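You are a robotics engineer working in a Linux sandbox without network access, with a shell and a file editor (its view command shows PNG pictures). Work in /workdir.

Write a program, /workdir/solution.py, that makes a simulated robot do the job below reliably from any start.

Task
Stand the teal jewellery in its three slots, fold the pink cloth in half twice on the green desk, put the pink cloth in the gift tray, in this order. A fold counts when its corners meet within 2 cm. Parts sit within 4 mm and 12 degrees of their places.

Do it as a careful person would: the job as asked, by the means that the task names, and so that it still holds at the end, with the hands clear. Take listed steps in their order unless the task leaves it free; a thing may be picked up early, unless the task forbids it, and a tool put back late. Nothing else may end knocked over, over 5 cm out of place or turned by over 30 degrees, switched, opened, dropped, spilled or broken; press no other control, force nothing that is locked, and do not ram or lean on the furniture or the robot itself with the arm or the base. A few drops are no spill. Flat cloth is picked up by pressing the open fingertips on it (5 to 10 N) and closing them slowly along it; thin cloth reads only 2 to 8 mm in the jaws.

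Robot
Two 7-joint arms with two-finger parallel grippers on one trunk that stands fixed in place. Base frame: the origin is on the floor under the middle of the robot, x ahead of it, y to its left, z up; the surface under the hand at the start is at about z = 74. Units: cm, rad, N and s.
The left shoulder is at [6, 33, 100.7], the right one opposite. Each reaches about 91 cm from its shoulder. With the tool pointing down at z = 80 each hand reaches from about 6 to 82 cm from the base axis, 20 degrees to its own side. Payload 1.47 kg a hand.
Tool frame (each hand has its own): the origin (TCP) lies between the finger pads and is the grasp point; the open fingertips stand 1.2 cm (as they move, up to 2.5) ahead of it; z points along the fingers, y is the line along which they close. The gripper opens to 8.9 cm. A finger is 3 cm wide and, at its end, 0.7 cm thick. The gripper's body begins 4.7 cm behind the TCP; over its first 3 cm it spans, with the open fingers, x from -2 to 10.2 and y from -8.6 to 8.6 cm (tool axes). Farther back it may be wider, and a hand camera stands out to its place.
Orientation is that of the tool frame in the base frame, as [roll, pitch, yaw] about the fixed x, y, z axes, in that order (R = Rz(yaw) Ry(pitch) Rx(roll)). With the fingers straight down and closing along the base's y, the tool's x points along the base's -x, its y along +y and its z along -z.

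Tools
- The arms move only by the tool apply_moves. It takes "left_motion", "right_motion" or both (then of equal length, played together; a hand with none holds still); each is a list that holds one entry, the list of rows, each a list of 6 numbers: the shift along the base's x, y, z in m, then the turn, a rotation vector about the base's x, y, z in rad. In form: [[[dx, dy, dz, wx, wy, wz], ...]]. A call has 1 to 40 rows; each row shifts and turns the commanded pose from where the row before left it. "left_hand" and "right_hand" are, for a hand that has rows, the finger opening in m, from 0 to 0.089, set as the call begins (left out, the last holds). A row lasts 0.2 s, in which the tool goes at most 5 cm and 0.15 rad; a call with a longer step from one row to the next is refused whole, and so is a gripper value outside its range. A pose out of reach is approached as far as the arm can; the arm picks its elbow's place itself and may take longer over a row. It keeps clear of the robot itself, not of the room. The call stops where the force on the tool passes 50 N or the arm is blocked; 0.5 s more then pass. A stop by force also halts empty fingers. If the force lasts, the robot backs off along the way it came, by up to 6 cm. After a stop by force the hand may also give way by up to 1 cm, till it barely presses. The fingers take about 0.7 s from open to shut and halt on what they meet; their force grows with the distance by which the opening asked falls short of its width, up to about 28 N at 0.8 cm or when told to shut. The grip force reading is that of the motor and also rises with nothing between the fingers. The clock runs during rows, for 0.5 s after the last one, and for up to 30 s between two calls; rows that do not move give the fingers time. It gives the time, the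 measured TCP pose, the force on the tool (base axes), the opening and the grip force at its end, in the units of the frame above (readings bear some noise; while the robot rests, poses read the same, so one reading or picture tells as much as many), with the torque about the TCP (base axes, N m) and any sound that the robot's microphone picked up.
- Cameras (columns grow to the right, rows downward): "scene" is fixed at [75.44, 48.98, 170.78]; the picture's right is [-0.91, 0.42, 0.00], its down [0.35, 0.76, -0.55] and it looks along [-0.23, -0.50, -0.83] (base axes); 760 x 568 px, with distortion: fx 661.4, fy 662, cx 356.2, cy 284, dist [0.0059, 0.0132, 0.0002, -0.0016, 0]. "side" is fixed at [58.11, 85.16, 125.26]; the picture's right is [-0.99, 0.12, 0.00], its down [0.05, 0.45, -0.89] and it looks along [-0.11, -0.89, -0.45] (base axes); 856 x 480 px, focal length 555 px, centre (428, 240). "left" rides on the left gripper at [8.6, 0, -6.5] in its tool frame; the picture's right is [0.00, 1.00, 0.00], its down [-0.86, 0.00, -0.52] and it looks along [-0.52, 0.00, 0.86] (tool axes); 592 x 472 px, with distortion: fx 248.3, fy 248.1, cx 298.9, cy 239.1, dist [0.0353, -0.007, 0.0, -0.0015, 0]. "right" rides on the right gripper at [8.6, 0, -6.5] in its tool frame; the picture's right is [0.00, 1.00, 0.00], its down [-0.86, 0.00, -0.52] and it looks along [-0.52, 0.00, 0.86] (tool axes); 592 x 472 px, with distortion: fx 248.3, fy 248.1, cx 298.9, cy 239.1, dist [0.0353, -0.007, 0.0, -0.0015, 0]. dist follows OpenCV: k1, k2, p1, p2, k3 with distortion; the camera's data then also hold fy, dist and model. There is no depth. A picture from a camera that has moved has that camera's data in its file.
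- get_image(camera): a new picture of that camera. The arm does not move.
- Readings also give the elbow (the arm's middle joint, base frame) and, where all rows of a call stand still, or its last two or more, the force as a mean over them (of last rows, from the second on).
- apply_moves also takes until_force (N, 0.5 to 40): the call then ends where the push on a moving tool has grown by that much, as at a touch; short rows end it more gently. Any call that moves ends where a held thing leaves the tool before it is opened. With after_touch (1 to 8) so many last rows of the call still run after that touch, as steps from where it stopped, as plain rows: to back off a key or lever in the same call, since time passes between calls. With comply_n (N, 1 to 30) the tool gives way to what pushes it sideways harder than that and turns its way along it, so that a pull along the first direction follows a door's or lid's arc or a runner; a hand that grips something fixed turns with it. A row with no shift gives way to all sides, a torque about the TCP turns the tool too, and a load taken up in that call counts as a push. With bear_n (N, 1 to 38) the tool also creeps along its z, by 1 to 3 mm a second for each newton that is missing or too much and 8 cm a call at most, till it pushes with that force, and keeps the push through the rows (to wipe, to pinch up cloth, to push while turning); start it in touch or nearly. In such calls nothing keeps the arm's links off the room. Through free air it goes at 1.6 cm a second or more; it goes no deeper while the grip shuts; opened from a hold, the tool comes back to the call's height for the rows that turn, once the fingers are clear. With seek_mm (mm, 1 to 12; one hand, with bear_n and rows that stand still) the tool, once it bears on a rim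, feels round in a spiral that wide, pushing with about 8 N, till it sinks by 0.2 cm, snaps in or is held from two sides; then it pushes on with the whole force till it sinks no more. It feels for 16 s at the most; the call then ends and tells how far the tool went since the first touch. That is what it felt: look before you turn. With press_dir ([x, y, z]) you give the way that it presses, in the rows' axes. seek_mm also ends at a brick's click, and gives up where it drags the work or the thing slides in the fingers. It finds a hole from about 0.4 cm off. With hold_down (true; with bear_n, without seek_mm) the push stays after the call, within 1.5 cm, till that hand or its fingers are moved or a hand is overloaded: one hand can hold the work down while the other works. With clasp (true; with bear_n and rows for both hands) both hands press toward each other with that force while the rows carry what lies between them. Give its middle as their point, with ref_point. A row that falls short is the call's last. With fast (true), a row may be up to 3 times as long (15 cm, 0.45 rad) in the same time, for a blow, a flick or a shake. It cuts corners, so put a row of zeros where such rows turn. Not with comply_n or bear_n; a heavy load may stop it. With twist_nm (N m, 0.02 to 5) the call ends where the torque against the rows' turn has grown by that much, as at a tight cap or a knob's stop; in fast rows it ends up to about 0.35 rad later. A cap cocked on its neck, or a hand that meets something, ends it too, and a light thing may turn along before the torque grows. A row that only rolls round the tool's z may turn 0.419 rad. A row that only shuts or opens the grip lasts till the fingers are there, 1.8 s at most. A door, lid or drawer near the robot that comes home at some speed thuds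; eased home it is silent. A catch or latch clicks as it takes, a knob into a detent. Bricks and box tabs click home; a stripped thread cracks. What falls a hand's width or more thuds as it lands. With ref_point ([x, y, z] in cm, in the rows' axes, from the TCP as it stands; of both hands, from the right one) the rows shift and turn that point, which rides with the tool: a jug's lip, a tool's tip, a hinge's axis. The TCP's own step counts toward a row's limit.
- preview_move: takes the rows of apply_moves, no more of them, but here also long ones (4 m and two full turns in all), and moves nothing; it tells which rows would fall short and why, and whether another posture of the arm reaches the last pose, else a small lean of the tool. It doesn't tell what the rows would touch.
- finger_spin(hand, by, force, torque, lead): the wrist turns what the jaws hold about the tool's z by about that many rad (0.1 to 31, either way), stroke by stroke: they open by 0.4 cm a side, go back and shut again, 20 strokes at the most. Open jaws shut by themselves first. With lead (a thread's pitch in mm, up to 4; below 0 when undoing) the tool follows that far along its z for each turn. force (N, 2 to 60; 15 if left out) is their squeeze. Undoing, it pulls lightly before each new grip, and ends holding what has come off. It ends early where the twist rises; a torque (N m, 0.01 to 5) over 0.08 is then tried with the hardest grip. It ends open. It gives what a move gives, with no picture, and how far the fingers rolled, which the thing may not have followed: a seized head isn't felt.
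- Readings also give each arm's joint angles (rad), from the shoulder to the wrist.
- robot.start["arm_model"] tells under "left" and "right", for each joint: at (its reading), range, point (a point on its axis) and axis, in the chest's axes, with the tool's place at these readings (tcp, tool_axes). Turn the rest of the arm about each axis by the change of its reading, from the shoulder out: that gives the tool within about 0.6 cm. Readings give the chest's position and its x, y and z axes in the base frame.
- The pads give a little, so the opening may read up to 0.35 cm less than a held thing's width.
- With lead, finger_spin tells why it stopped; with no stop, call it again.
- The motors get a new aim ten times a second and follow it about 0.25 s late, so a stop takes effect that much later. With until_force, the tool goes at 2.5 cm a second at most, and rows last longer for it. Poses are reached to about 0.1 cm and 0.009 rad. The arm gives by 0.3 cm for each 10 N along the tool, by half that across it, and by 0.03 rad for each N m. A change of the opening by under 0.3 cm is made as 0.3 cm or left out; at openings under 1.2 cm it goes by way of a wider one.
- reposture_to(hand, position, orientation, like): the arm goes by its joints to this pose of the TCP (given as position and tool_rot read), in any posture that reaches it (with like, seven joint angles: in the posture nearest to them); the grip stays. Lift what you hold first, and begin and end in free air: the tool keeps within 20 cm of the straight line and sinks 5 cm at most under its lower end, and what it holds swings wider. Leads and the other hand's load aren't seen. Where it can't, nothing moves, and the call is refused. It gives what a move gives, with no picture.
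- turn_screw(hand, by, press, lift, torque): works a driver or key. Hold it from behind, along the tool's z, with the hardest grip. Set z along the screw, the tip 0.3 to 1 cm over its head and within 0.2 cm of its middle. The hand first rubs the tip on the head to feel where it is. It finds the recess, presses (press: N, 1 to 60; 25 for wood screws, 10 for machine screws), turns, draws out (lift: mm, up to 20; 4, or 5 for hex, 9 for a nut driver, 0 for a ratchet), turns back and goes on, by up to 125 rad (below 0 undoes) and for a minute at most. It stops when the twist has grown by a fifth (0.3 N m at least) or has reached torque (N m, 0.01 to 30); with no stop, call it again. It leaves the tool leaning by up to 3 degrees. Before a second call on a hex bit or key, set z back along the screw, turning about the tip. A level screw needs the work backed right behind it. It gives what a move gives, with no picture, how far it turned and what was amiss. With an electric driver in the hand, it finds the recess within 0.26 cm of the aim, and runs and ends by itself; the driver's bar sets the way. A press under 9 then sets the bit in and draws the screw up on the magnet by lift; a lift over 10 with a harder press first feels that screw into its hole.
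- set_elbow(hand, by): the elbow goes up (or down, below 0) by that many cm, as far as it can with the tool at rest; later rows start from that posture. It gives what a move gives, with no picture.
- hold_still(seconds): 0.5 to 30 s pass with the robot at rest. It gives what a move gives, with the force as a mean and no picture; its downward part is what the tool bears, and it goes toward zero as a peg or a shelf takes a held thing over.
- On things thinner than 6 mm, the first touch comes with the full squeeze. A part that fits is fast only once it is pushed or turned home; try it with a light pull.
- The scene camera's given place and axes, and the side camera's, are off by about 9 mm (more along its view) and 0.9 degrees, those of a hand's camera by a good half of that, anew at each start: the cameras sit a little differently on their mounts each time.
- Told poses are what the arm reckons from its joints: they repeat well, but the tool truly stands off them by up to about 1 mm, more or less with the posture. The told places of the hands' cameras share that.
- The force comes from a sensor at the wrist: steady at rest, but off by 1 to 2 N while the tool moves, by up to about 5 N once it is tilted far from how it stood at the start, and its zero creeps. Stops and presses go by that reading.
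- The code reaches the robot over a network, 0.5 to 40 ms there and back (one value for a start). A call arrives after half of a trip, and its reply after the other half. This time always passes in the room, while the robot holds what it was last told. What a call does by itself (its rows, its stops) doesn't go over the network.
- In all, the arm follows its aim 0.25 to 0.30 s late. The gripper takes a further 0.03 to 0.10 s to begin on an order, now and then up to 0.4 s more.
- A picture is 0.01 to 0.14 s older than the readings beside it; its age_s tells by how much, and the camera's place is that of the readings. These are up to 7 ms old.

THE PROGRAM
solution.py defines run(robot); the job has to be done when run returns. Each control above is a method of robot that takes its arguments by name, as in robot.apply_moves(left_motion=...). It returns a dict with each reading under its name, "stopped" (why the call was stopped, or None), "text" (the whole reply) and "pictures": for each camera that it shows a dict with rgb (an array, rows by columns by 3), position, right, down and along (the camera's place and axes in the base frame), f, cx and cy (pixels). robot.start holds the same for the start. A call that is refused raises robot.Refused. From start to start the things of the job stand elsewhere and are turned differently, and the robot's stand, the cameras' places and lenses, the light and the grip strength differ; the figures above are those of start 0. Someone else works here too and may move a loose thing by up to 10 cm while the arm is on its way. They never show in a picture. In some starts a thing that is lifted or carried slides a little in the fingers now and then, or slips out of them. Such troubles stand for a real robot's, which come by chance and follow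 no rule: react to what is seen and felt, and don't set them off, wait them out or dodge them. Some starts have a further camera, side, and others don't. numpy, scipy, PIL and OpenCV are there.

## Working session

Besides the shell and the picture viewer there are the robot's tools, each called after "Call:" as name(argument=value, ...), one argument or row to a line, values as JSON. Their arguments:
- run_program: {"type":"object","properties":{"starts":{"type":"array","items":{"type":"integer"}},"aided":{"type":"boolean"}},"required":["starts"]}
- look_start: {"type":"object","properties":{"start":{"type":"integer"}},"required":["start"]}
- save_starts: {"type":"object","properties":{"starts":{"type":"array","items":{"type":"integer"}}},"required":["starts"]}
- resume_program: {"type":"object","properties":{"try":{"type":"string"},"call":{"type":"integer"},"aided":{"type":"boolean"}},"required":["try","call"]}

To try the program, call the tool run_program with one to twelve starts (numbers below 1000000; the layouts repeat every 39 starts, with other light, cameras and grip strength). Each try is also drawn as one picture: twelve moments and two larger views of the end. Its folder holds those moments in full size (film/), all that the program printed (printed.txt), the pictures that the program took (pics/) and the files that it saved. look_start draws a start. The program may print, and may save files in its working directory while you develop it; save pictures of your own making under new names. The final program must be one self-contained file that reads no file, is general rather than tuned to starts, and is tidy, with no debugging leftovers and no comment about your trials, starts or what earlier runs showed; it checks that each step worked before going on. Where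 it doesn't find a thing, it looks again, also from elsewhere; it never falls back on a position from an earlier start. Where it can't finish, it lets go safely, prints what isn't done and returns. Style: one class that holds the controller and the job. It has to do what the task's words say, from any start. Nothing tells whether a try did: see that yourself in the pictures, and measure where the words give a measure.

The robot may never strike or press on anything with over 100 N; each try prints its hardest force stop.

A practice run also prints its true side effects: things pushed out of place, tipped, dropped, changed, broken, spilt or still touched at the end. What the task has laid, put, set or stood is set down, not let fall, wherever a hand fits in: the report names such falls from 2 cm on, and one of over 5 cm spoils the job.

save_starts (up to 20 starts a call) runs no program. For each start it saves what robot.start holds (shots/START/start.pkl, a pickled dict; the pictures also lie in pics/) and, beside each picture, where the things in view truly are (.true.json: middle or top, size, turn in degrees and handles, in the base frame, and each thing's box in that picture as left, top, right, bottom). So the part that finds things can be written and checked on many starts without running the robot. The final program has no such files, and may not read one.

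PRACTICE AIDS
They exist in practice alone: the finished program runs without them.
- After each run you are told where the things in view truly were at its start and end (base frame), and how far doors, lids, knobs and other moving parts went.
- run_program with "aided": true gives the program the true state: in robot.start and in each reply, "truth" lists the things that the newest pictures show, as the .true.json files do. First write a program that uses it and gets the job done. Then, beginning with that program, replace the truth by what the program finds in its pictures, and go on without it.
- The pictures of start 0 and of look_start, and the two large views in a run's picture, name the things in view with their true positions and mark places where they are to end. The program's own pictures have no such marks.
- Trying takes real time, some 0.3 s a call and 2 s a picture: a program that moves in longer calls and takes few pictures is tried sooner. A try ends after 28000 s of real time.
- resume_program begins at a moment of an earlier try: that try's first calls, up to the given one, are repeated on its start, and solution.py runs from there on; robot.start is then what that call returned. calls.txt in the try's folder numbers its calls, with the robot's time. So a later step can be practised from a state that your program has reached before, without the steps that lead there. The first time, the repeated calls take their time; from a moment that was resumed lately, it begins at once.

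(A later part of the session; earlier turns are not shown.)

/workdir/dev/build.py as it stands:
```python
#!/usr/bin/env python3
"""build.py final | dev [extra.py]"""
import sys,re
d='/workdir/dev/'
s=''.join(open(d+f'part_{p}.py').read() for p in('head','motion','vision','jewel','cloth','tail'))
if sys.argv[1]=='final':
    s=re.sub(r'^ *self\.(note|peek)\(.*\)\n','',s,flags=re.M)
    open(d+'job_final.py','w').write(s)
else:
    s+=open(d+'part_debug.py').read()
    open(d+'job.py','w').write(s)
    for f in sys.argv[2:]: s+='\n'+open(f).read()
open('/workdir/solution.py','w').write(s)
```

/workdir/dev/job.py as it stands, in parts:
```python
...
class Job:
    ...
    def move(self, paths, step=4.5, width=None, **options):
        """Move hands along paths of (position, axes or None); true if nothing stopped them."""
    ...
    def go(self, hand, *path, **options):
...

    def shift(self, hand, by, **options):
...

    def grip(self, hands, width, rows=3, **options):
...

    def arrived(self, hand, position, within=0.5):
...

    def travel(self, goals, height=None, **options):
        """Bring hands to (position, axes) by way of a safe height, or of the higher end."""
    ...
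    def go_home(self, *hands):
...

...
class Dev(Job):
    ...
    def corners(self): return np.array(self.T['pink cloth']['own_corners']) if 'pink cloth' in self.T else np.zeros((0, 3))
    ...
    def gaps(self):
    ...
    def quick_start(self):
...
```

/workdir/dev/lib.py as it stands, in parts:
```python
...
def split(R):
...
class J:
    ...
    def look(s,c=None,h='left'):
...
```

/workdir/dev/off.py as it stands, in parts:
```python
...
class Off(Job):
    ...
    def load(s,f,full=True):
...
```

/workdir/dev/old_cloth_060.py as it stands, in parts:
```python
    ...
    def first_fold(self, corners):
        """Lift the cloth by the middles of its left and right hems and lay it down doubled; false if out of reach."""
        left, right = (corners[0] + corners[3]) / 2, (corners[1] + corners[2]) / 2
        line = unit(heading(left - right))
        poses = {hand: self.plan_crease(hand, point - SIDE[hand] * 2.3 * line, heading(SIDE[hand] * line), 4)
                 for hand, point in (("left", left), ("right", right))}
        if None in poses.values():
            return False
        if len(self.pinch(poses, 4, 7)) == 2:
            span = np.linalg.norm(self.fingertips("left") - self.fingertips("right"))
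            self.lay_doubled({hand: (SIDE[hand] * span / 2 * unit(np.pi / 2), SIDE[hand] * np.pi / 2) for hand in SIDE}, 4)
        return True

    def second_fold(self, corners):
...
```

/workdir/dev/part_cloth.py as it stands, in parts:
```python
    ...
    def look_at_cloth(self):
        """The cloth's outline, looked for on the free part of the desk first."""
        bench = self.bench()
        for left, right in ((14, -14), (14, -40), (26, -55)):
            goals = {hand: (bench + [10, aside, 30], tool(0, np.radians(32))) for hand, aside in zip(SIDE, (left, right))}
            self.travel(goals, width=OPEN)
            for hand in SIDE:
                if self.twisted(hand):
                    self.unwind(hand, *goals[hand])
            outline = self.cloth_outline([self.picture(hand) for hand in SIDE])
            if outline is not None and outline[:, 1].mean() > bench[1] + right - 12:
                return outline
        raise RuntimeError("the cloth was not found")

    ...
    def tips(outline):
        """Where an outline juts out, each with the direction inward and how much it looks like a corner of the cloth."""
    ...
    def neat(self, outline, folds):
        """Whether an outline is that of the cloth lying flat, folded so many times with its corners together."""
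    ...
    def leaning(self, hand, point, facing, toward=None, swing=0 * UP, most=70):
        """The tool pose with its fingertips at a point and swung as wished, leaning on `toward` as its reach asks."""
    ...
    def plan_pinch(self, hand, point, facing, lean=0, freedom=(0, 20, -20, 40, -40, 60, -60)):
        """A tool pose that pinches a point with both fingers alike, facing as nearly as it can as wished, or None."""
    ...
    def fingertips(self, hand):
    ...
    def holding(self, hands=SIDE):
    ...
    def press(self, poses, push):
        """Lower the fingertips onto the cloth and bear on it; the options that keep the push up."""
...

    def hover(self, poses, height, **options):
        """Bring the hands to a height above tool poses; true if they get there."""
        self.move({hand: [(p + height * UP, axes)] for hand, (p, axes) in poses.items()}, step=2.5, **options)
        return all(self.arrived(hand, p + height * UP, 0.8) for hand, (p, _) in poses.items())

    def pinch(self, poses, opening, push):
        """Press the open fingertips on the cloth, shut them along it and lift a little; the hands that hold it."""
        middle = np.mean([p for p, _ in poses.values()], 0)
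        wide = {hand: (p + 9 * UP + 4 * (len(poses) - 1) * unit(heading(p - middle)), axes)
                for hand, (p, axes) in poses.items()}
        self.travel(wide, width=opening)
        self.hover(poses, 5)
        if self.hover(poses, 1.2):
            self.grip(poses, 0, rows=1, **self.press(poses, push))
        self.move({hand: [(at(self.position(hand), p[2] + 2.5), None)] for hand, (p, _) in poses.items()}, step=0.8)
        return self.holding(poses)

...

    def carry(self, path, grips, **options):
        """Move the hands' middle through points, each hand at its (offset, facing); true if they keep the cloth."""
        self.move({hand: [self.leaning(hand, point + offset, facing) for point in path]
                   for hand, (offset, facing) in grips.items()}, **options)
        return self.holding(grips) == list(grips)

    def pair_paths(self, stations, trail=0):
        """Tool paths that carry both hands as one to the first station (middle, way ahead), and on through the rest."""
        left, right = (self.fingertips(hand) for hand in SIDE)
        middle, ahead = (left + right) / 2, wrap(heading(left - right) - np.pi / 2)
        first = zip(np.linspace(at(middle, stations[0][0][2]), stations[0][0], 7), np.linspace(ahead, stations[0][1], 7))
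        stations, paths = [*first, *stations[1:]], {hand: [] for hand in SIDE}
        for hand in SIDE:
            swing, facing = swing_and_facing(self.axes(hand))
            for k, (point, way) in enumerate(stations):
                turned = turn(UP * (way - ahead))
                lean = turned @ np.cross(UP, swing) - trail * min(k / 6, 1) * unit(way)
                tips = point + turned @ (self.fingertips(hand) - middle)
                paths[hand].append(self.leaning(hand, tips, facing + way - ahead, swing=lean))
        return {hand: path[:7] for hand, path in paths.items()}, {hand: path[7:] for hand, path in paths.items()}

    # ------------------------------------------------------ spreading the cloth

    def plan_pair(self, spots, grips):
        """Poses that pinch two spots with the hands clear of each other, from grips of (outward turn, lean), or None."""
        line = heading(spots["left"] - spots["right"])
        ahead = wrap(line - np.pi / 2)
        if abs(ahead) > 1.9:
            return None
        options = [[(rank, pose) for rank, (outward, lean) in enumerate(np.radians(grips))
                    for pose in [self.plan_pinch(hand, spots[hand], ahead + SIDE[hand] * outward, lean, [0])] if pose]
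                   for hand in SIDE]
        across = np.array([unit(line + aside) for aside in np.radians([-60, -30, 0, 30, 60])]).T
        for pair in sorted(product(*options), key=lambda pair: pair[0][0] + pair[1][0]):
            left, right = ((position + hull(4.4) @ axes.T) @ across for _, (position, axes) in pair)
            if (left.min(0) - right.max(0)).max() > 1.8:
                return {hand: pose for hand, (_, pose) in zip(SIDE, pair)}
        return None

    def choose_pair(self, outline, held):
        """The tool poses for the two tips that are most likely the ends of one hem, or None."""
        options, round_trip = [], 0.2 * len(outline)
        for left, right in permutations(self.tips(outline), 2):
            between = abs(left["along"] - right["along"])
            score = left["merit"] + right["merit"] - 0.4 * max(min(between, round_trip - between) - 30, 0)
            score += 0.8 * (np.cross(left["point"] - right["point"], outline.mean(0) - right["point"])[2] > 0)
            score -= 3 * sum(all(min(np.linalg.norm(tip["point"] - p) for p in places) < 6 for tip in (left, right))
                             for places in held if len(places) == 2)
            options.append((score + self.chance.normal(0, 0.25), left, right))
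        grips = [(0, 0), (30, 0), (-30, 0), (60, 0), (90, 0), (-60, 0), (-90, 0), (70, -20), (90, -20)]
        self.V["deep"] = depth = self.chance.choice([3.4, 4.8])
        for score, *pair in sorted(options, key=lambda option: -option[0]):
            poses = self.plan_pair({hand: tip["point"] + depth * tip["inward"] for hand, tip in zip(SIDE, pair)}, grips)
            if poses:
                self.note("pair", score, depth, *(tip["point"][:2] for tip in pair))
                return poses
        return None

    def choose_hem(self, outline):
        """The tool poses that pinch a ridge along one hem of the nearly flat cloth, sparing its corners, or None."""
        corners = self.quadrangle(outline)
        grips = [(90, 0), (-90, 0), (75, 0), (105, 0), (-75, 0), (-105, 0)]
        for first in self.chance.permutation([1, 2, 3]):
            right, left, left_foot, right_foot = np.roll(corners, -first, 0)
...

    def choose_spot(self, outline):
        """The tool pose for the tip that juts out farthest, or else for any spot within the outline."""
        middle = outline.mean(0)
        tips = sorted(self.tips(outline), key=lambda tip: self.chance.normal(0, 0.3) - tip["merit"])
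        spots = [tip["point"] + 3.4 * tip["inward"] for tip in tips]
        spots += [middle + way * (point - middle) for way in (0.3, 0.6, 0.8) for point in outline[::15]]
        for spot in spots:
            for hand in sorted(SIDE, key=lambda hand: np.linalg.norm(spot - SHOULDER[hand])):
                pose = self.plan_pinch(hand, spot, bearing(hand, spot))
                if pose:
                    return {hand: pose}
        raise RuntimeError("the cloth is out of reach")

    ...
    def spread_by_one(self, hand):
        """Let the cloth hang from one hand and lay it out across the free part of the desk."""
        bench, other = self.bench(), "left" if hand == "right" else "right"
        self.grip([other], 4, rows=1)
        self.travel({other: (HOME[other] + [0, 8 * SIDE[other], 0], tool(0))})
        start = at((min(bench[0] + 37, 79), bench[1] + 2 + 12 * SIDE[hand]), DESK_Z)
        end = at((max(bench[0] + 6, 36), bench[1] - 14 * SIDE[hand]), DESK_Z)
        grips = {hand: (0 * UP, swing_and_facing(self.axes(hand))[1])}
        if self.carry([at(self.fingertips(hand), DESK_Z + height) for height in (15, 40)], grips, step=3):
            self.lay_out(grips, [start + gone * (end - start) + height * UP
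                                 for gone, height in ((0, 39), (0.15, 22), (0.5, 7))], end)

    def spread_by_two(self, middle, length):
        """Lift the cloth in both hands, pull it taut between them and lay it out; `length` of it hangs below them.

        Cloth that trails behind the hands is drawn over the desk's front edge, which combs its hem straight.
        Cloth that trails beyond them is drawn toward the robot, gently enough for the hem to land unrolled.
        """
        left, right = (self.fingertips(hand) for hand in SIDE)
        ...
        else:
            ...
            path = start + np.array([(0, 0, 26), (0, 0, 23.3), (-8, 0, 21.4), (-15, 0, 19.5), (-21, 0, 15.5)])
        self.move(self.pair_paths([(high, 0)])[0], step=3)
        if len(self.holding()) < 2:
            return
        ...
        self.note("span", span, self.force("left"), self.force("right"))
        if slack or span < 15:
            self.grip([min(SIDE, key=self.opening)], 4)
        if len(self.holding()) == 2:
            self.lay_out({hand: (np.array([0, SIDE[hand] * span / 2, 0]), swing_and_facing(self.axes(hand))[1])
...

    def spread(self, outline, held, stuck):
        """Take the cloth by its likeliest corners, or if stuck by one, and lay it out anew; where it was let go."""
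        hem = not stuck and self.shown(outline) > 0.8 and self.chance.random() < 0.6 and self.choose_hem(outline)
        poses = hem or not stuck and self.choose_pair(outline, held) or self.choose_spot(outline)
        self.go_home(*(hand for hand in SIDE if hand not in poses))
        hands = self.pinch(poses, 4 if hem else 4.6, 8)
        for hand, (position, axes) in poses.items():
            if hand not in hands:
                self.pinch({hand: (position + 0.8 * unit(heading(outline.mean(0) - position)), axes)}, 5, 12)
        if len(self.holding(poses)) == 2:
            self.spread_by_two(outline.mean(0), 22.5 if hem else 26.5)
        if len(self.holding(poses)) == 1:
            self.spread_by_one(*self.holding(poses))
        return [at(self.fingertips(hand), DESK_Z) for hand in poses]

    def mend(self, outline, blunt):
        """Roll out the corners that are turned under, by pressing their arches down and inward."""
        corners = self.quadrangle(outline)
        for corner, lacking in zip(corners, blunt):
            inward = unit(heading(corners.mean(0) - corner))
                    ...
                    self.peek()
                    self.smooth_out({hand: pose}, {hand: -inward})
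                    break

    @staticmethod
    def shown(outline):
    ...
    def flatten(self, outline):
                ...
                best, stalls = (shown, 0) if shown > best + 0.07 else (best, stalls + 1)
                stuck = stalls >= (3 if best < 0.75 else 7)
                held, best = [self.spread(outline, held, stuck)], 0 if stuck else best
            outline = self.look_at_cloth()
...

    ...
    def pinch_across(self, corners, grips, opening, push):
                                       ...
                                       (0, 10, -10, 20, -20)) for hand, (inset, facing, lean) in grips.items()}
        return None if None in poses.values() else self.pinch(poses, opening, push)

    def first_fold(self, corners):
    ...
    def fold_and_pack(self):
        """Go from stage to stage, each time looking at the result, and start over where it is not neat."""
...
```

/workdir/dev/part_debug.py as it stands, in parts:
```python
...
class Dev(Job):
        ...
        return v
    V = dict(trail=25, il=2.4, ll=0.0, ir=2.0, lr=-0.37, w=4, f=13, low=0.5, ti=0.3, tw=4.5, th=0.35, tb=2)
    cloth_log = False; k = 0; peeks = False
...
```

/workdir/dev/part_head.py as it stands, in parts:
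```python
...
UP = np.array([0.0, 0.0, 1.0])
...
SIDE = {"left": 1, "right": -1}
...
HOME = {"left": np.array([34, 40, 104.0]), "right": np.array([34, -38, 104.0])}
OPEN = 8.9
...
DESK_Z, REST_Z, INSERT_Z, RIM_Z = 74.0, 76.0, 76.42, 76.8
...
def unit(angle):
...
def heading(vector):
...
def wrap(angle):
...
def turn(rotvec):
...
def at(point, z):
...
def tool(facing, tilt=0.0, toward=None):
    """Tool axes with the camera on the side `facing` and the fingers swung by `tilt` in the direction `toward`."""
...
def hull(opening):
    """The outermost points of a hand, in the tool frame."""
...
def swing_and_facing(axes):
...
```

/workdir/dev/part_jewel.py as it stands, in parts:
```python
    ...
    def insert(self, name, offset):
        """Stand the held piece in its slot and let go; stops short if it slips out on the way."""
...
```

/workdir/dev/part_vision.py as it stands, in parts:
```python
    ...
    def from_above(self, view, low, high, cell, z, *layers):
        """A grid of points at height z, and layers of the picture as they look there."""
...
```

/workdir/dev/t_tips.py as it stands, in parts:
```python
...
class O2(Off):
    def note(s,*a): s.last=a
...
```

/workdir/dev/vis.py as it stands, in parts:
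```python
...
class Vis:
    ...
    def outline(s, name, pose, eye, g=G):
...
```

View /workdir/view/a.png

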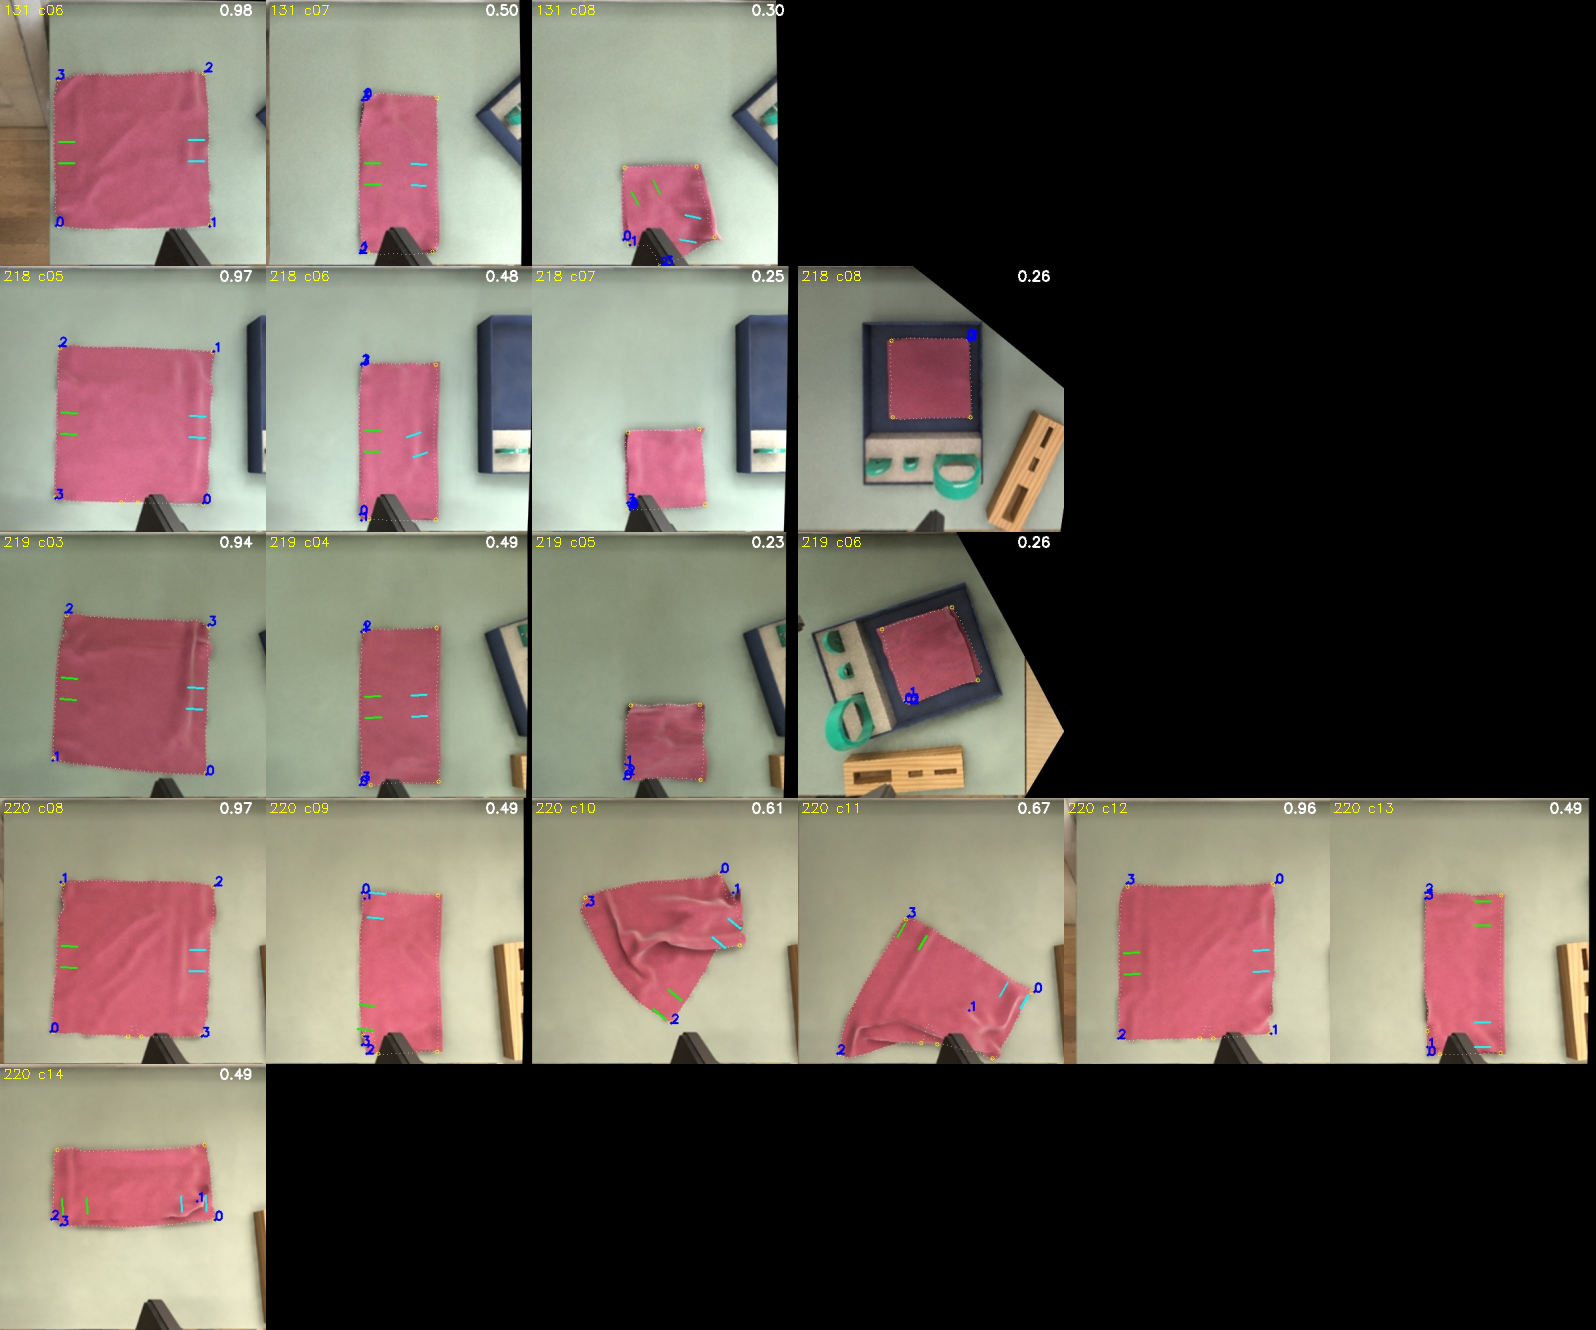

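```bash
cd /workdir; python3 dev/seg.py 063_start131 7 | sed -n '14,32p'; cat > dev/t_occ.py <<'E'
import sys; sys.path.insert(0,'/workdir/dev')
from off import *
ims=[]
for run,k in (('063_start220',9),('063_start220',13),('063_start131',7),('063_start218',6)):
    P=pickle.load(open(f'/workdir/runs/{run}/c{k:02d}_top.pkl','rb')); j=Off()
    for n,h in zip(P['pics'],SIDE):
        v=j.load(f'/workdir/runs/{run}/p{n:03d}_{h}.pkl'); c=P['outline'].mean(0)[:2]
        g,rgb,free,pink=j.from_above(v,c-20,c+20,0.1,74.2,'rgb','free','pink')
        rgb[~free]*=0.5; im=np.ascontiguousarray(rgb[::-1,::-1].clip(0,255).astype(np.uint8))
        for p in P['outline'][::2]: cv2.circle(im,(int((c[1]+20-p[1])*10),int((c[0]+20-p[0])*10)),0,(255,255,255),-1)
        for p in P['corners']: cv2.circle(im,(int((c[1]+20-p[1])*10),int((c[0]+20-p[0])*10)),2,(0,0,255),-1)
        ims.append(im[:,90:310])
cv2.imwrite('/workdir/view/a.png',np.hstack(ims)[...,::-1])
E
python3 dev/t_occ.py
```

```text
428.8 #232 r n3 [57.24 4.62 76.9 ] F [-2.5 -1. 12.9] w 4.07 2.2
434.4 #233 l n1 [57.57 13.8 76.68] F [-1.8 -0.1 13.6] w 0.48 4.2
434.4 #233 r n1 [57.24 4.73 77. ] F [-1.4 1. 12.1] w 0.53 4.9
436.1 #234 l n3 [57.26 13.96 78.13] F [0.2 0.1 0.1] w 0.21 27.6
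436.1 #234 r n3 [57.04 4.38 78.28] F [-0.1 0.2 -0.3] w 0.23 28.2
436.1 #234 PINCH ['left', 'right'] 0.21 0.23
440.4 #235 l n18 [36.54 12.83 91.93] F [0.1 0.2 0.1] w 0.21 27.4
440.4 #235 r n18 [36.46 3.2 92.05] F [ 0. 0.1 -0.3] w 0.23 27.4
441.4 #236 peek [[38.5, 14.4, 76.7], [36.4, 13.7, 76.3], [36.8, 8.3, 72.0], [39.3, 6.9, 72.2]] [36.56 12.8 89.44 -0.01] [36.52 4.13 89.75 0. ]
445.6 #237 l n18 [56.88 12.73 77.52] F [0.3 0.2 0.7] w 0.21 27.7
445.6 #237 r n18 [57.02 3.19 77.78] F [-0.3 0.3 2.1] w 0.23 28.2
445.6 #237 peek [[45.0, 15.0, 74.5], [44.0, 13.8, 74.9], [40.1, 8.1, 74.2], [40.3, 7.2, 74.1]] [56.89 12.74 75.02 0. ] [57.03 4.1 75.45 0. ]
446.9 #238 l n3 [56.88 12.74 77.52] F [0. 0.1 0.2] w 2.29 0.1
446.9 #238 r n3 [56.95 3.18 77.63] F [-0.3 -0.1 0. ] w 2.25 0.0
449.7 #239 l n10 [56.85 18.79 89.55] F [0.2 0. 0.2] w 2.29 0.0
449.7 #239 r n10 [56.93 -2.82 89.66] F [ 0. -0.1 0. ] w 2.25 0.0
449.7 #239 R second_fold end True [[2.7, 4.0], [1.7, 2.8], [-2.3, -2.9], [-2.0, -3.9]] z [0.4 0.9 0.1 0.1] max 9.2
453.4 #240 l n16 [ 50.05 30.33 104. ] F [ 0.3 -0.1 0.3] w 8.88 0.0
453.4 #240 r n16 [ 49.95 2.37 104.07] F [-0.1 0.2 -0.1] w 8.88 0.1
```

View /workdir/view/a.png

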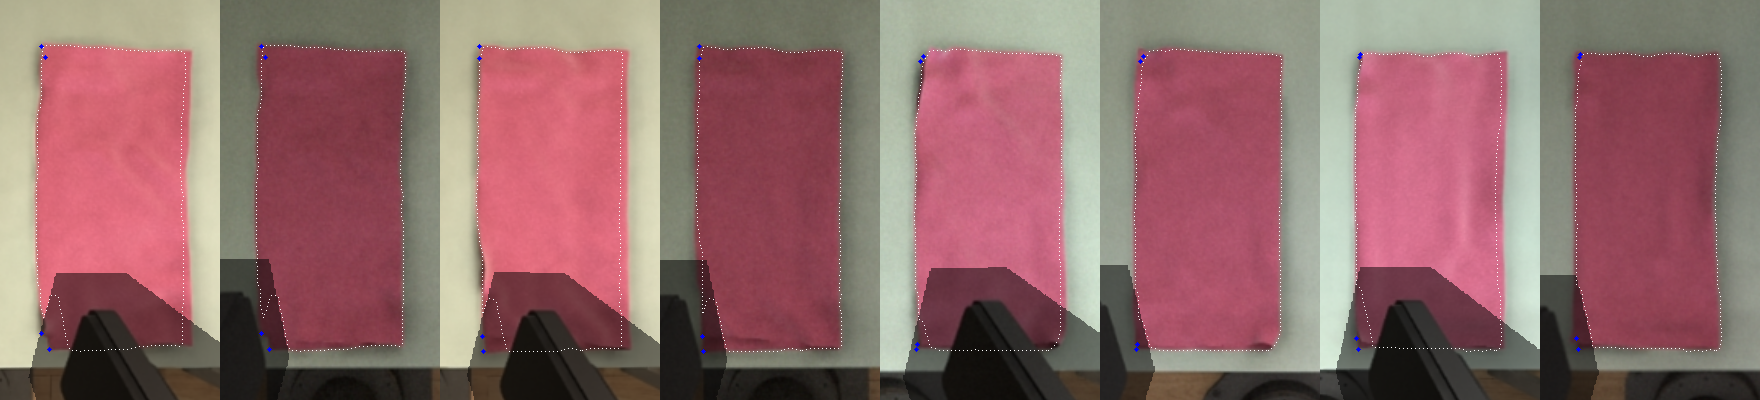

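```bash
cd /workdir; python3 - <<'E'
import re,glob,numpy as np
rows=[]
for f in sorted(glob.glob('runs/063*/log.txt')):
    prev=None;cur={}
    for l in open(f):
        w=l.split()
        if len(w)<3: continue
        if w[2]=='pair':
            a,b=[np.array(x.split(),float) for x in re.findall(r'\[([^\]]*)\]',l)]; d=a-b
            cur=dict(ah=round(np.degrees((np.arctan2(d[1],d[0])-np.pi/2+np.pi)%(2*np.pi)-np.pi)),d=round(np.linalg.norm(d)),k=w[4])
        if 'passed its' in l or 'blocked' in l: cur['hit']=1
        if 'left the tool' in l: cur['lost']=1
        if w[2]=='span': cur['s']=round(float(w[3]))
        if w[2]=='TOP':
            a=float(w[4])
            if 'ah' in cur: rows.append((prev,a,cur,f[14:17],w[3]))
            prev=a;cur={}
print('good states:',' '.join(f"{p}>{a}@{c['ah']}" for p,a,c,*_ in rows if p>0.6))
print('hits:',[(r[3],r[4],r[2]) for r in rows if 'hit' in r[2]])
print('lost:',[(r[3],r[4],r[2]['ah'],r[2]['d']) for r in rows if 'lost' in r[2]])
ah=np.array([abs(r[2]['ah']) for r in rows]); print(np.histogram(ah,[0,20,40,60,80,120])[0])
print('heap gains:',' '.join(f"{p}>{a}@{c['ah']}/{c['d']}" for p,a,c,*_ in rows if p<=0.6 and a>0.6))
E
cat dev/kin.py | head -30
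```

```text
good states: 0.89>0.93@86 0.74>0.82@84 0.71>0.78@12 0.67>0.7@11 0.7>0.87@-107 0.87>0.98@-80 0.82>0.34@-91 0.87>0.38@-95 0.73>0.68@2 0.68>0.91@66 0.65>0.89@-97 0.79>0.9@-2 0.83>0.87@-7 0.87>0.21@89 0.69>0.97@24 0.72>0.94@88 0.66>0.34@96 0.8>0.79@89 0.79>0.8@-84 0.79>0.97@85 0.61>0.67@48 0.67>0.96@-30
hits: [('131', '5', {'ah': -107, 'd': 25, 'k': '3.4', 'hit': 1, 's': 19}), ('213', '3', {'ah': -104, 'd': 22, 'k': '3.4', 'hit': 1}), ('215', '3', {'ah': -62, 'd': 16, 'k': '3.4', 'hit': 1, 's': 1}), ('216', '14', {'ah': 97, 'd': 25, 'k': '4.8', 'hit': 1}), ('217', '13', {'ah': -103, 'd': 20, 'k': '3.4', 'hit': 1, 's': -2}), ('217', '14', {'ah': -75, 'd': 19, 'k': '3.4', 'hit': 1, 's': 6})]
lost: [('212', '3', -46, 29), ('212', '4', -88, 28), ('212', '11', -36, 28), ('212', '12', -95, 27), ('214', '3', 38, 28), ('215', '10', -85, 22), ('217', '4', 64, 25)]
[28 20 26 15 28]
heap gains: 0.17>0.89@27/20 0.29>0.74@44/20 0.56>0.71@9/25 0.38>0.67@-51/21 0.36>0.85@-74/26 0.54>0.87@-36/28 0.38>0.71@-6/20 0.44>0.73@-54/25 0.52>0.65@2/23 0.45>0.79@57/26 0.51>0.83@17/28 0.47>0.69@-52/26 0.25>0.72@1/21 0.39>0.66@25/25 0.34>0.84@0/19 0.3>0.8@8/23 0.3>0.79@30/26 0.49>0.61@89/27
import numpy as np
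from scipy.spatial.transform import Rotation as Rot
def rot(axis,a):
    x,y,z=axis; K=np.array([[0,-z,y],[z,0,-x],[-y,x,0.]])
    return np.eye(3)+np.sin(a)*K+(1-np.cos(a))*K@K
class Arm:
    def __init__(s,start,h):
        m=start['arm_model'][h]; c=np.array(start['chest position'])
        s.q0=np.array(m['at']); s.rng=np.array(m['range']); s.pt=np.array(m['point'])+c
        s.ax=np.array(m['axis']); s.ax/=np.linalg.norm(s.ax,axis=1)[:,None]
        s.tcp=np.array(m['tcp'])+c; s.R0=Rot.from_matrix(np.array(m['tool_axes']).T).as_matrix()
    def fk(s,q):
        R=np.eye(3); t=np.zeros(3); P=[];A=[]
        for i in range(7):
            P.append(R@s.pt[i]+t); A.append(R@s.ax[i])
            r=rot(s.ax[i],q[i]-s.q0[i]); t=t+R@(s.pt[i]-r@s.pt[i]); R=R@r
        return R@s.tcp+t,R@s.R0,np.array(P),np.array(A)
    def ik(s,p,R,q,it=60,wn=0.3):
        q=np.array(q,float)
        for k in range(it):
            p1,R1,P,A=s.fk(q)
            e=np.r_[p-p1,30*Rot.from_matrix(R@R1.T).as_rotvec()]
            J=np.vstack([np.cross(A,p1-P).T,30*A.T])
            Ji=J.T@np.linalg.inv(J@J.T+1.0*np.eye(6))
            n=np.zeros(7); n[2]=-q[2]*wn; 
            dq=Ji@e+(n-Ji@(J@n))*(k<it-8)
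            dq*=min(1,0.4/(np.abs(dq).max()+1e-9))
            q=q+dq; q[6]=(q[6]+np.pi)%(2*np.pi)-np.pi
            q[:6]=np.clip(q[:6],s.rng[:6,0],s.rng[:6,1])
        return q,np.linalg.norm(e)
```

```bash
cd /workdir; python3 - <<'E'
def sub(f,a,b,n=1):
    s=open(f).read(); assert s.count(a)>=1,(f,a); open(f,'w').write(s.replace(a,b,n))
def cut(f,a,b,new):
    s=open(f).read(); i=s.index(a); k=s.index(b,i); open(f,'w').write(s[:i]+new+s[k:])
c='dev/part_cloth.py'
sub(c,'''            goals = {hand: (bench + [10, aside, 30], tool(0, np.radians(32))) for hand, aside in zip(SIDE, (left, right))}
            self.travel(goals, width=OPEN)''','''            goals = {hand: (bench + [10, aside, 31], tool(0, np.radians(29))) for hand, aside in zip(SIDE, (left, right))}
            self.travel(goals, width=0.3)''')
cut(c,'    def pinch(self','    def carry(self','''    def pinch(self, poses, opening, push, gather=0):
        """Press the open fingertips on the cloth, shut them along it and lift a little; the hands that hold it.

        Two hands first slide toward each other by `gather`, which leaves cloth for their inner fingers to take up.
        """
        outward = self.outward({hand: p for hand, (p, _) in poses.items()})
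        self.travel({hand: (p + 9 * UP + 4 * outward[hand], axes) for hand, (p, axes) in poses.items()}, width=opening)
        if self.hover(poses, 5, 1.2):
            pressing = self.press(poses, push)
            if gather:
                self.move({hand: [(self.position(hand) - gather * outward[hand], None)] for hand in poses},
                          step=0.7, **pressing)
            self.grip(poses, 0, rows=1, **pressing)
        self.move({hand: [(at(self.position(hand), p[2] + 2.5), None)] for hand, (p, _) in poses.items()}, step=0.8)
        return self.holding(poses)

    def withdraw(self, hands):
        """Let go of the cloth and lift the hands away from it and from each other."""
        if self.holding(hands):
            self.grip(hands, 4.4, rows=2)
        outward = self.outward({hand: self.position(hand) for hand in hands})
        self.move({hand: [(self.position(hand) + 4 * UP, None), (self.position(hand) + 9 * UP + 5 * way, None)]
                   for hand, way in outward.items()}, step=2.5)

    def smooth_out(self, poses, outward):
        """Bear on the cloth and slide each hand's outer finger along it, which draws ridges flat."""
        pressing = self.press(poses, 4)
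        drifts = {hand: 2.4 * np.sign(axes[:, 1] @ outward[hand]) * axes[:, 1] for hand, (_, axes) in poses.items()}
        self.move({hand: [(self.position(hand) + at(drift, 0), None)] for hand, drift in drifts.items()},
                  step=0.8, width=5, **pressing)

''')
sub(c,'''    def hover(self, poses, height, **options):
        """Bring the hands to a height above tool poses; true if they get there."""
        self.move({hand: [(p + height * UP, axes)] for hand, (p, axes) in poses.items()}, step=2.5, **options)
        return all(self.arrived(hand, p + height * UP, 0.8) for hand, (p, _) in poses.items())
''','''    def hover(self, poses, *heights):
        """Bring the hands down through heights above tool poses; true if they get there."""
        self.move({hand: [(p + height * UP, axes) for height in heights] for hand, (p, axes) in poses.items()}, step=2)
        return all(self.arrived(hand, p + heights[-1] * UP, 0.8) for hand, (p, _) in poses.items())

    @staticmethod
    def outward(places):
        """For each hand the level direction away from the other one, if there is another."""
        middle = np.mean(list(places.values()), 0)
        return {hand: (len(places) - 1) * unit(heading(point - middle)) for hand, point in places.items()}
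''')
cut(c,'    def pair_paths','    # ------------------------------------------------------ spreading','''    def pair_paths(self, stations, trail=0, slack=0):
        """Tool paths that carry both hands as one to the first station (middle, way ahead), and on through the rest."""
        left, right = (self.fingertips(hand) for hand in SIDE)
        middle, ahead = (left + right) / 2, wrap(heading(left - right) - np.pi / 2)
        first = zip(np.linspace(at(middle, stations[0][0][2]), stations[0][0], 9), np.linspace(ahead, stations[0][1], 9))
        stations, paths = [*first, *stations[1:]], {hand: [] for hand in SIDE}
        for hand in SIDE:
            swing, facing = swing_and_facing(self.axes(hand))
            offset = (self.fingertips(hand) - middle) * (1 - slack / np.linalg.norm(left - right))
            for k, (point, way) in enumerate(stations):
                turned = turn(UP * (way - ahead))
                lean = turned @ np.cross(UP, swing) - trail * min(k / 8, 1) * unit(way)
                paths[hand].append(self.leaning(hand, point + turned @ offset, facing + way - ahead, swing=lean))
        return {hand: path[:9] for hand, path in paths.items()}, {hand: path[9:] for hand, path in paths.items()}

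''')
cut(c,'    def plan_pair(','    def choose_spot','''    def plan_pair(self, spots, grips):
        """Poses that pinch two spots with the hands clear of each other, from grips of (outward turn, lean), or None."""
        line = heading(spots["left"] - spots["right"])
        ahead = wrap(line - np.pi / 2)
        if abs(ahead) > (1.65 if np.linalg.norm(spots["left"] - spots["right"]) > 20.5 else 0.95):
            return None
        options = [[(rank, pose) for rank, (outward, lean) in enumerate(np.radians(grips))
                    for pose in [self.plan_pinch(hand, spots[hand], ahead + SIDE[hand] * outward, lean, [0])] if pose]
                   for hand in SIDE]
        across = np.array([unit(line + aside) for aside in np.radians([-60, -30, 0, 30, 60])]).T
        for pair in sorted(product(*options), key=lambda pair: pair[0][0] + pair[1][0]):
            left, right = ((position + hull(4.4) @ axes.T) @ across for _, (position, axes) in pair)
            if (left.min(0) - right.max(0)).max() > (2 if abs(ahead) < 0.95 else 5):
                return {hand: pose for hand, (_, pose) in zip(SIDE, pair)}
        return None

    def pair_score(self, outline, left, right, held):
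        round_trip, between = 0.2 * len(outline), abs(left["along"] - right["along"])
        score = left["merit"] + right["merit"] - 0.4 * max(min(between, round_trip - between) - 30, 0)
        score += 0.8 * (np.cross(left["point"] - right["point"], outline.mean(0) - right["point"])[2] > 0)
        score -= 3 * (len(held) == 2 and all(min(np.linalg.norm(tip["point"] - p) for p in held) < 7
                                             for tip in (left, right)))
        return score + self.chance.normal(0, 0.25)

    def choose_pair(self, outline, held):
        """The tool poses for the two tips that are most likely the ends of one hem, or None."""
        grips = [(0, 0), (30, 0), (-30, 0), (60, 0), (90, 0), (-60, 0), (-90, 0), (70, -20), (90, -20)]
        V = self.V
        if V["across"]:
            grips = [(90, 0), (-90, 0), (60, 0), (-60, 0), (30, 0), (0, 0), (90, -20)]
        for pair in sorted(permutations(self.tips(outline), 2), key=lambda pair: -self.pair_score(outline, *pair, held)):
            spots = {hand: tip["point"] + V["deep"] * tip["inward"] for hand, tip in zip(SIDE, pair)}
            if V["hem"]:
                line = unit(heading(pair[0]["point"] - pair[1]["point"]))
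                spots = {hand: tip["point"] - SIDE[hand] * V["hem"][0] * line + V["hem"][1] * np.sign(np.cross(UP, line) @ tip["inward"]) * np.cross(UP, line) for hand, tip in zip(SIDE, pair)}
            poses = self.plan_pair(spots, grips)
            if poses:
                self.note("pair", 0, V["name"], *(tip["point"][:2] for tip in pair))
                return poses
        return None

''')
sub(c,'''        self.move(self.pair_paths([(high, 0)])[0], step=3)
''','''        self.move(self.pair_paths([(high, 0)], slack=np.clip(span - 19, 0, 2.5))[0], step=3)
''')
sub(c,'''        if slack or span < 15:
            self.grip([min(SIDE, key=self.opening)], 4)
''','''        if slack or span < 14.5:
            self.grip([min(SIDE, key=self.opening)], 3)
''')
sub(c,'''        self.grip([other], 4, rows=1)
        self.travel({other: (HOME[other] + [0, 8 * SIDE[other], 0], tool(0))})
''','''        self.shift(other, 8 * self.outward({each: self.position(each) for each in SIDE})[other], width=3)
        self.travel({other: (HOME[other] + [0, 8 * SIDE[other], 0], tool(0))})
''')
cut(c,'    def spread(self','    def mend(','''    def spread(self, outline, held, stuck):
        """Take the cloth by its likeliest corners, or if stuck by one, and lay it out anew; where it was let go."""
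        poses = not stuck and self.choose_pair(outline, held) or self.choose_spot(outline)
        self.go_home(*(hand for hand in SIDE if hand not in poses))
        span = np.linalg.norm(np.ptp([position for position, _ in poses.values()], axis=0))
        hands = self.pinch(poses, self.V["wide"], 8, self.V["gather"] * (span > 21))
        for hand, (position, axes) in poses.items():
            if hand not in hands:
                self.pinch({hand: (position + 0.8 * unit(heading(outline.mean(0) - position)), axes)}, 4.6, 12)
        if self.holding(poses) == list(poses):
            if len(poses) == 2:
                self.spread_by_two(outline.mean(0), self.V["length"])
            if len(self.holding(poses)) == 1:
                self.spread_by_one(*self.holding(poses))
        held = [at(self.fingertips(hand), DESK_Z) for hand in poses]
        self.withdraw(list(poses))
        return held

''')
sub(c,'''                    self.smooth_out({hand: pose}, {hand: -inward})
''','''                    self.smooth_out({hand: pose}, {hand: -inward})
                    self.withdraw([hand])
''')
sub(c,'''stuck = stalls >= (3 if best < 0.75 else 7)
                held, best = [self.spread(outline, held, stuck)], 0 if stuck else best''','''stuck = stalls >= 4 and shown < 0.6
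                held, best = self.spread(outline, held, stuck), 0 if stuck else best''')
sub(c,'''        return None if None in poses.values() else self.pinch(poses, opening, push)
''','''        if None in poses.values():
            return None
        hands = self.pinch(poses, opening, push)
        if hands != list(SIDE):
            self.withdraw(SIDE)
        return hands
''')
sub('dev/part_debug.py','V = dict(trail=25,','V = dict(name="A", deep=3.4, wide=4.6, gather=0, across=0, hem=None, length=26.5, trail=25,')
E
sed -n '/def lay_out/,/def spread_by_one/p' dev/part_cloth.py | tail -9; cat dev/t_tips.py | head -30
```

```text
        if self.carry(path[:1], grips, step=2.5):
            self.call("hold_still", seconds=0.5)
            self.peek()
            back = unit(heading(path[-1] - end))
            if self.carry([*path[1:], end + 3 * back + 2.5 * UP], grips, step=2):
                self.hover(poses, 1.2)
                self.smooth_out(poses, {hand: offset - 12 * back for hand, (offset, _) in grips.items()})

    def spread_by_one(self, hand):
import sys; sys.path.insert(0,'/workdir/dev')
from off import *
class O2(Off):
    def note(s,*a): s.last=a
rows=[]
for pat in sys.argv[1:]:
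 for d in sorted(glob.glob('/workdir/runs/'+pat+'*')):
    if '059_start207' in d: continue
    for f in sorted(glob.glob(d+'/c*_top.pkl')):
        P=pickle.load(open(f,'rb')); o=P['outline']; C=P['corners']
        if o is None or not len(C): continue
        a=cv2.contourArea(np.float32(o[:,:2]))/CLOTH**2
        j=O2(); j.pose=P['pose']
        if a>0.9:
            ok=j.neat(o,0); q=j.quadrangle(o); err=np.linalg.norm(q[:,None,:2]-C[:,:2],axis=2); k=err.argmin(1)
            print(d[-3:],f[-10:-8],f'{a:.2f}',int(ok),'ex',j.last[2].round(1),'bl',j.last[3].round(1),'err',err.min(1).round(1),'z',(C[k,2]-74).round(1))
```

```bash
cd /workdir; sed -i 's/self.travel(goals, width=0.3)/self.travel(goals, width=0)/' dev/part_cloth.py; cat > dev/x15.py <<'E'
class Enough(Exception): pass
LIMIT, FOLD = 560, 370
def rel(j):
    C = j.corners(); return f"{(C - C.mean(0))[:, :2].round(1).tolist()} z {np.round(C[:, 2] - 74, 1)} max {max(j.gaps())}"
def wrap_stage(j, name, before=None):
    f = getattr(j, name)
    def g(*a, **k):
        if before: before(*a)
        j.note('R', name, 'begin', j.gaps()); j.story.append(name[:2] + name[-1]); r = f(*a, **k); j.note('R', name, 'end', r if isinstance(r, (bool, np.bool_)) else '', rel(j)); return r
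    setattr(j, name, g)
BASE = dict(deep=3.4, wide=4.6, gather=0, across=0, hem=None, length=26.5)
FLAT = dict(A={}, B=dict(gather=2), C=dict(hem=(2.6, 0.2), wide=4.2, gather=2, length=28.5), D=dict(across=1), F=dict(deep=4.0, wide=4.0, gather=2))
HEAP = dict(a={}, s=dict(deep=2.4, wide=4.0, length=27.5))
def MAIN(j):
    C = j.chance.choice; look, neat, spread, score = j.look_at_cloth, j.neat, j.spread, j.pair_score; j.V = dict(j.V); st = dict(oracle=False, folding=False)
    def limited():
        if j.now['clock'] > LIMIT + 70 * st['folding']: raise Enough
        return look()
    def neat2(o, k):
        r = neat(o, k)
        if r and k == 0: j.story.append('N')
        st['folding'] = r and (k > 0 or FOLD < j.now['clock'] < LIMIT - 30)
        return st['folding']
    def spread2(o, held, stuck):
        T = FLAT if j.shown(o) > 0.6 else HEAP; name = str(C(list(T))); st['oracle'] = T is HEAP and C([0, 1])
        j.V.update(BASE, **{}); j.V.update(T[name], name=name + 'o' * st['oracle']); j.story.append(j.V['name'])
        return spread(o, held, stuck)
    def score2(o, l, r, held):
        s = score(o, l, r, held); K = j.corners()[:, :2]
        if st['oracle']:
            D = [np.linalg.norm(K - t['point'][:2], axis=1) for t in (l, r)]
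            if all(np.sort(d)[0] < 3 and np.sort(d)[1] > 4 for d in D) and (D[0].argmin() - D[1].argmin()) % 2: s += 10
        return s
    j.look_at_cloth, j.neat, j.spread, j.pair_score = limited, neat2, spread2, score2
    def v2(q): j.V.update(low=float(C([0.5, 1.2, 1.9]))); j.note('R V', j.V['low'])
    wrap_stage(j, 'first_fold'); wrap_stage(j, 'second_fold', v2); wrap_stage(j, 'pack'); wrap_stage(j, 'packed'); wrap_stage(j, 'mend')
    j.quick_start()
    try: j.fold_and_pack(); print(*j.story, 'OK', max(j.gaps()))
    except Enough: print(*j.story)
E
python3 dev/build.py dev dev/x15.py; python3 - <<'E'
import sys; sys.path.insert(0,'/workdir/dev')
from off import *
class O(Off):
    V=dict(name='x',deep=3.4, wide=4.6, gather=0, across=0, hem=None)
    def note(s,*a): s.last=a
for f in ['063_start218/c05','063_start220/c08','063_start212/c07','063_start105/c02','063_start216/c09']:
    P=pickle.load(open(f'/workdir/runs/{f}_top.pkl','rb')); j=O(); j.pose=P['pose']
    for v in ({},dict(hem=(2.6,.2)),dict(across=1)):
        j.V=dict(O.V,**v); t=time.time(); r=j.choose_pair(P['outline'],[]); print(f[9:],v,r and [(p[:2].round(1),round(np.degrees(swing_and_facing(a)[1]))) for p,a in r.values()],round(time.time()-t,1))
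E
```

```text
218/c05 {} [(array([67.2, 22.5]), -2), (array([66.6, -1.1]), -2)] 0.1
218/c05 {'hem': (2.6, 0.2)} [(array([69.3, 22.4]), -2), (array([69.1, -1.1]), -2)] 0.1
218/c05 {'across': 1} [(array([67.2, 22.5]), 88), (array([66.6, -1.1]), -92)] 0.1
220/c08 {} [(array([38.1, 11.8]), 85), (array([61.4, 10.2]), 85)] 0.1
220/c08 {'hem': (2.6, 0.2)} [(array([38.4, 13.9]), 86), (array([61.1, 12.8]), 86)] 0.1
220/c08 {'across': 1} [(array([38.1, 11.8]), -5), (array([61.8,  9.8]), -5)] 0.1
212/c07 {} [(array([51.9, 27.4]), -18), (array([44.6,  5.4]), -18)] 0.1
212/c07 {'hem': (2.6, 0.2)} [(array([49.9, 28. ]), -18), (array([42.7,  6.1]), -18)] 0.1
212/c07 {'across': 1} [(array([51.9, 27.4]), 72), (array([44.6,  5.4]), 72)] 0.1
105/c02 {} [(array([33.1, 19.5]), 87), (array([56.7, 18.9]), 87)] 0.1
105/c02 {'hem': (2.6, 0.2)} [(array([33.4, 21.7]), 86), (array([56.9, 20.8]), 86)] 0.1
105/c02 {'across': 1} [(array([33.1, 19.5]), -3), (array([57. , 18.2]), 27)] 0.1
216/c09 {} [(array([67. , 21.4]), 5), (array([69.2, -3.6]), 5)] 0.1
216/c09 {'hem': (2.6, 0.2)} [(array([65.9, 22.7]), -43), (array([53.2,  8.9]), -43)] 0.1
216/c09 {'across': 1} [(array([67. , 21.4]), 49), (array([54.7,  7.2]), -101)] 0.1
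```

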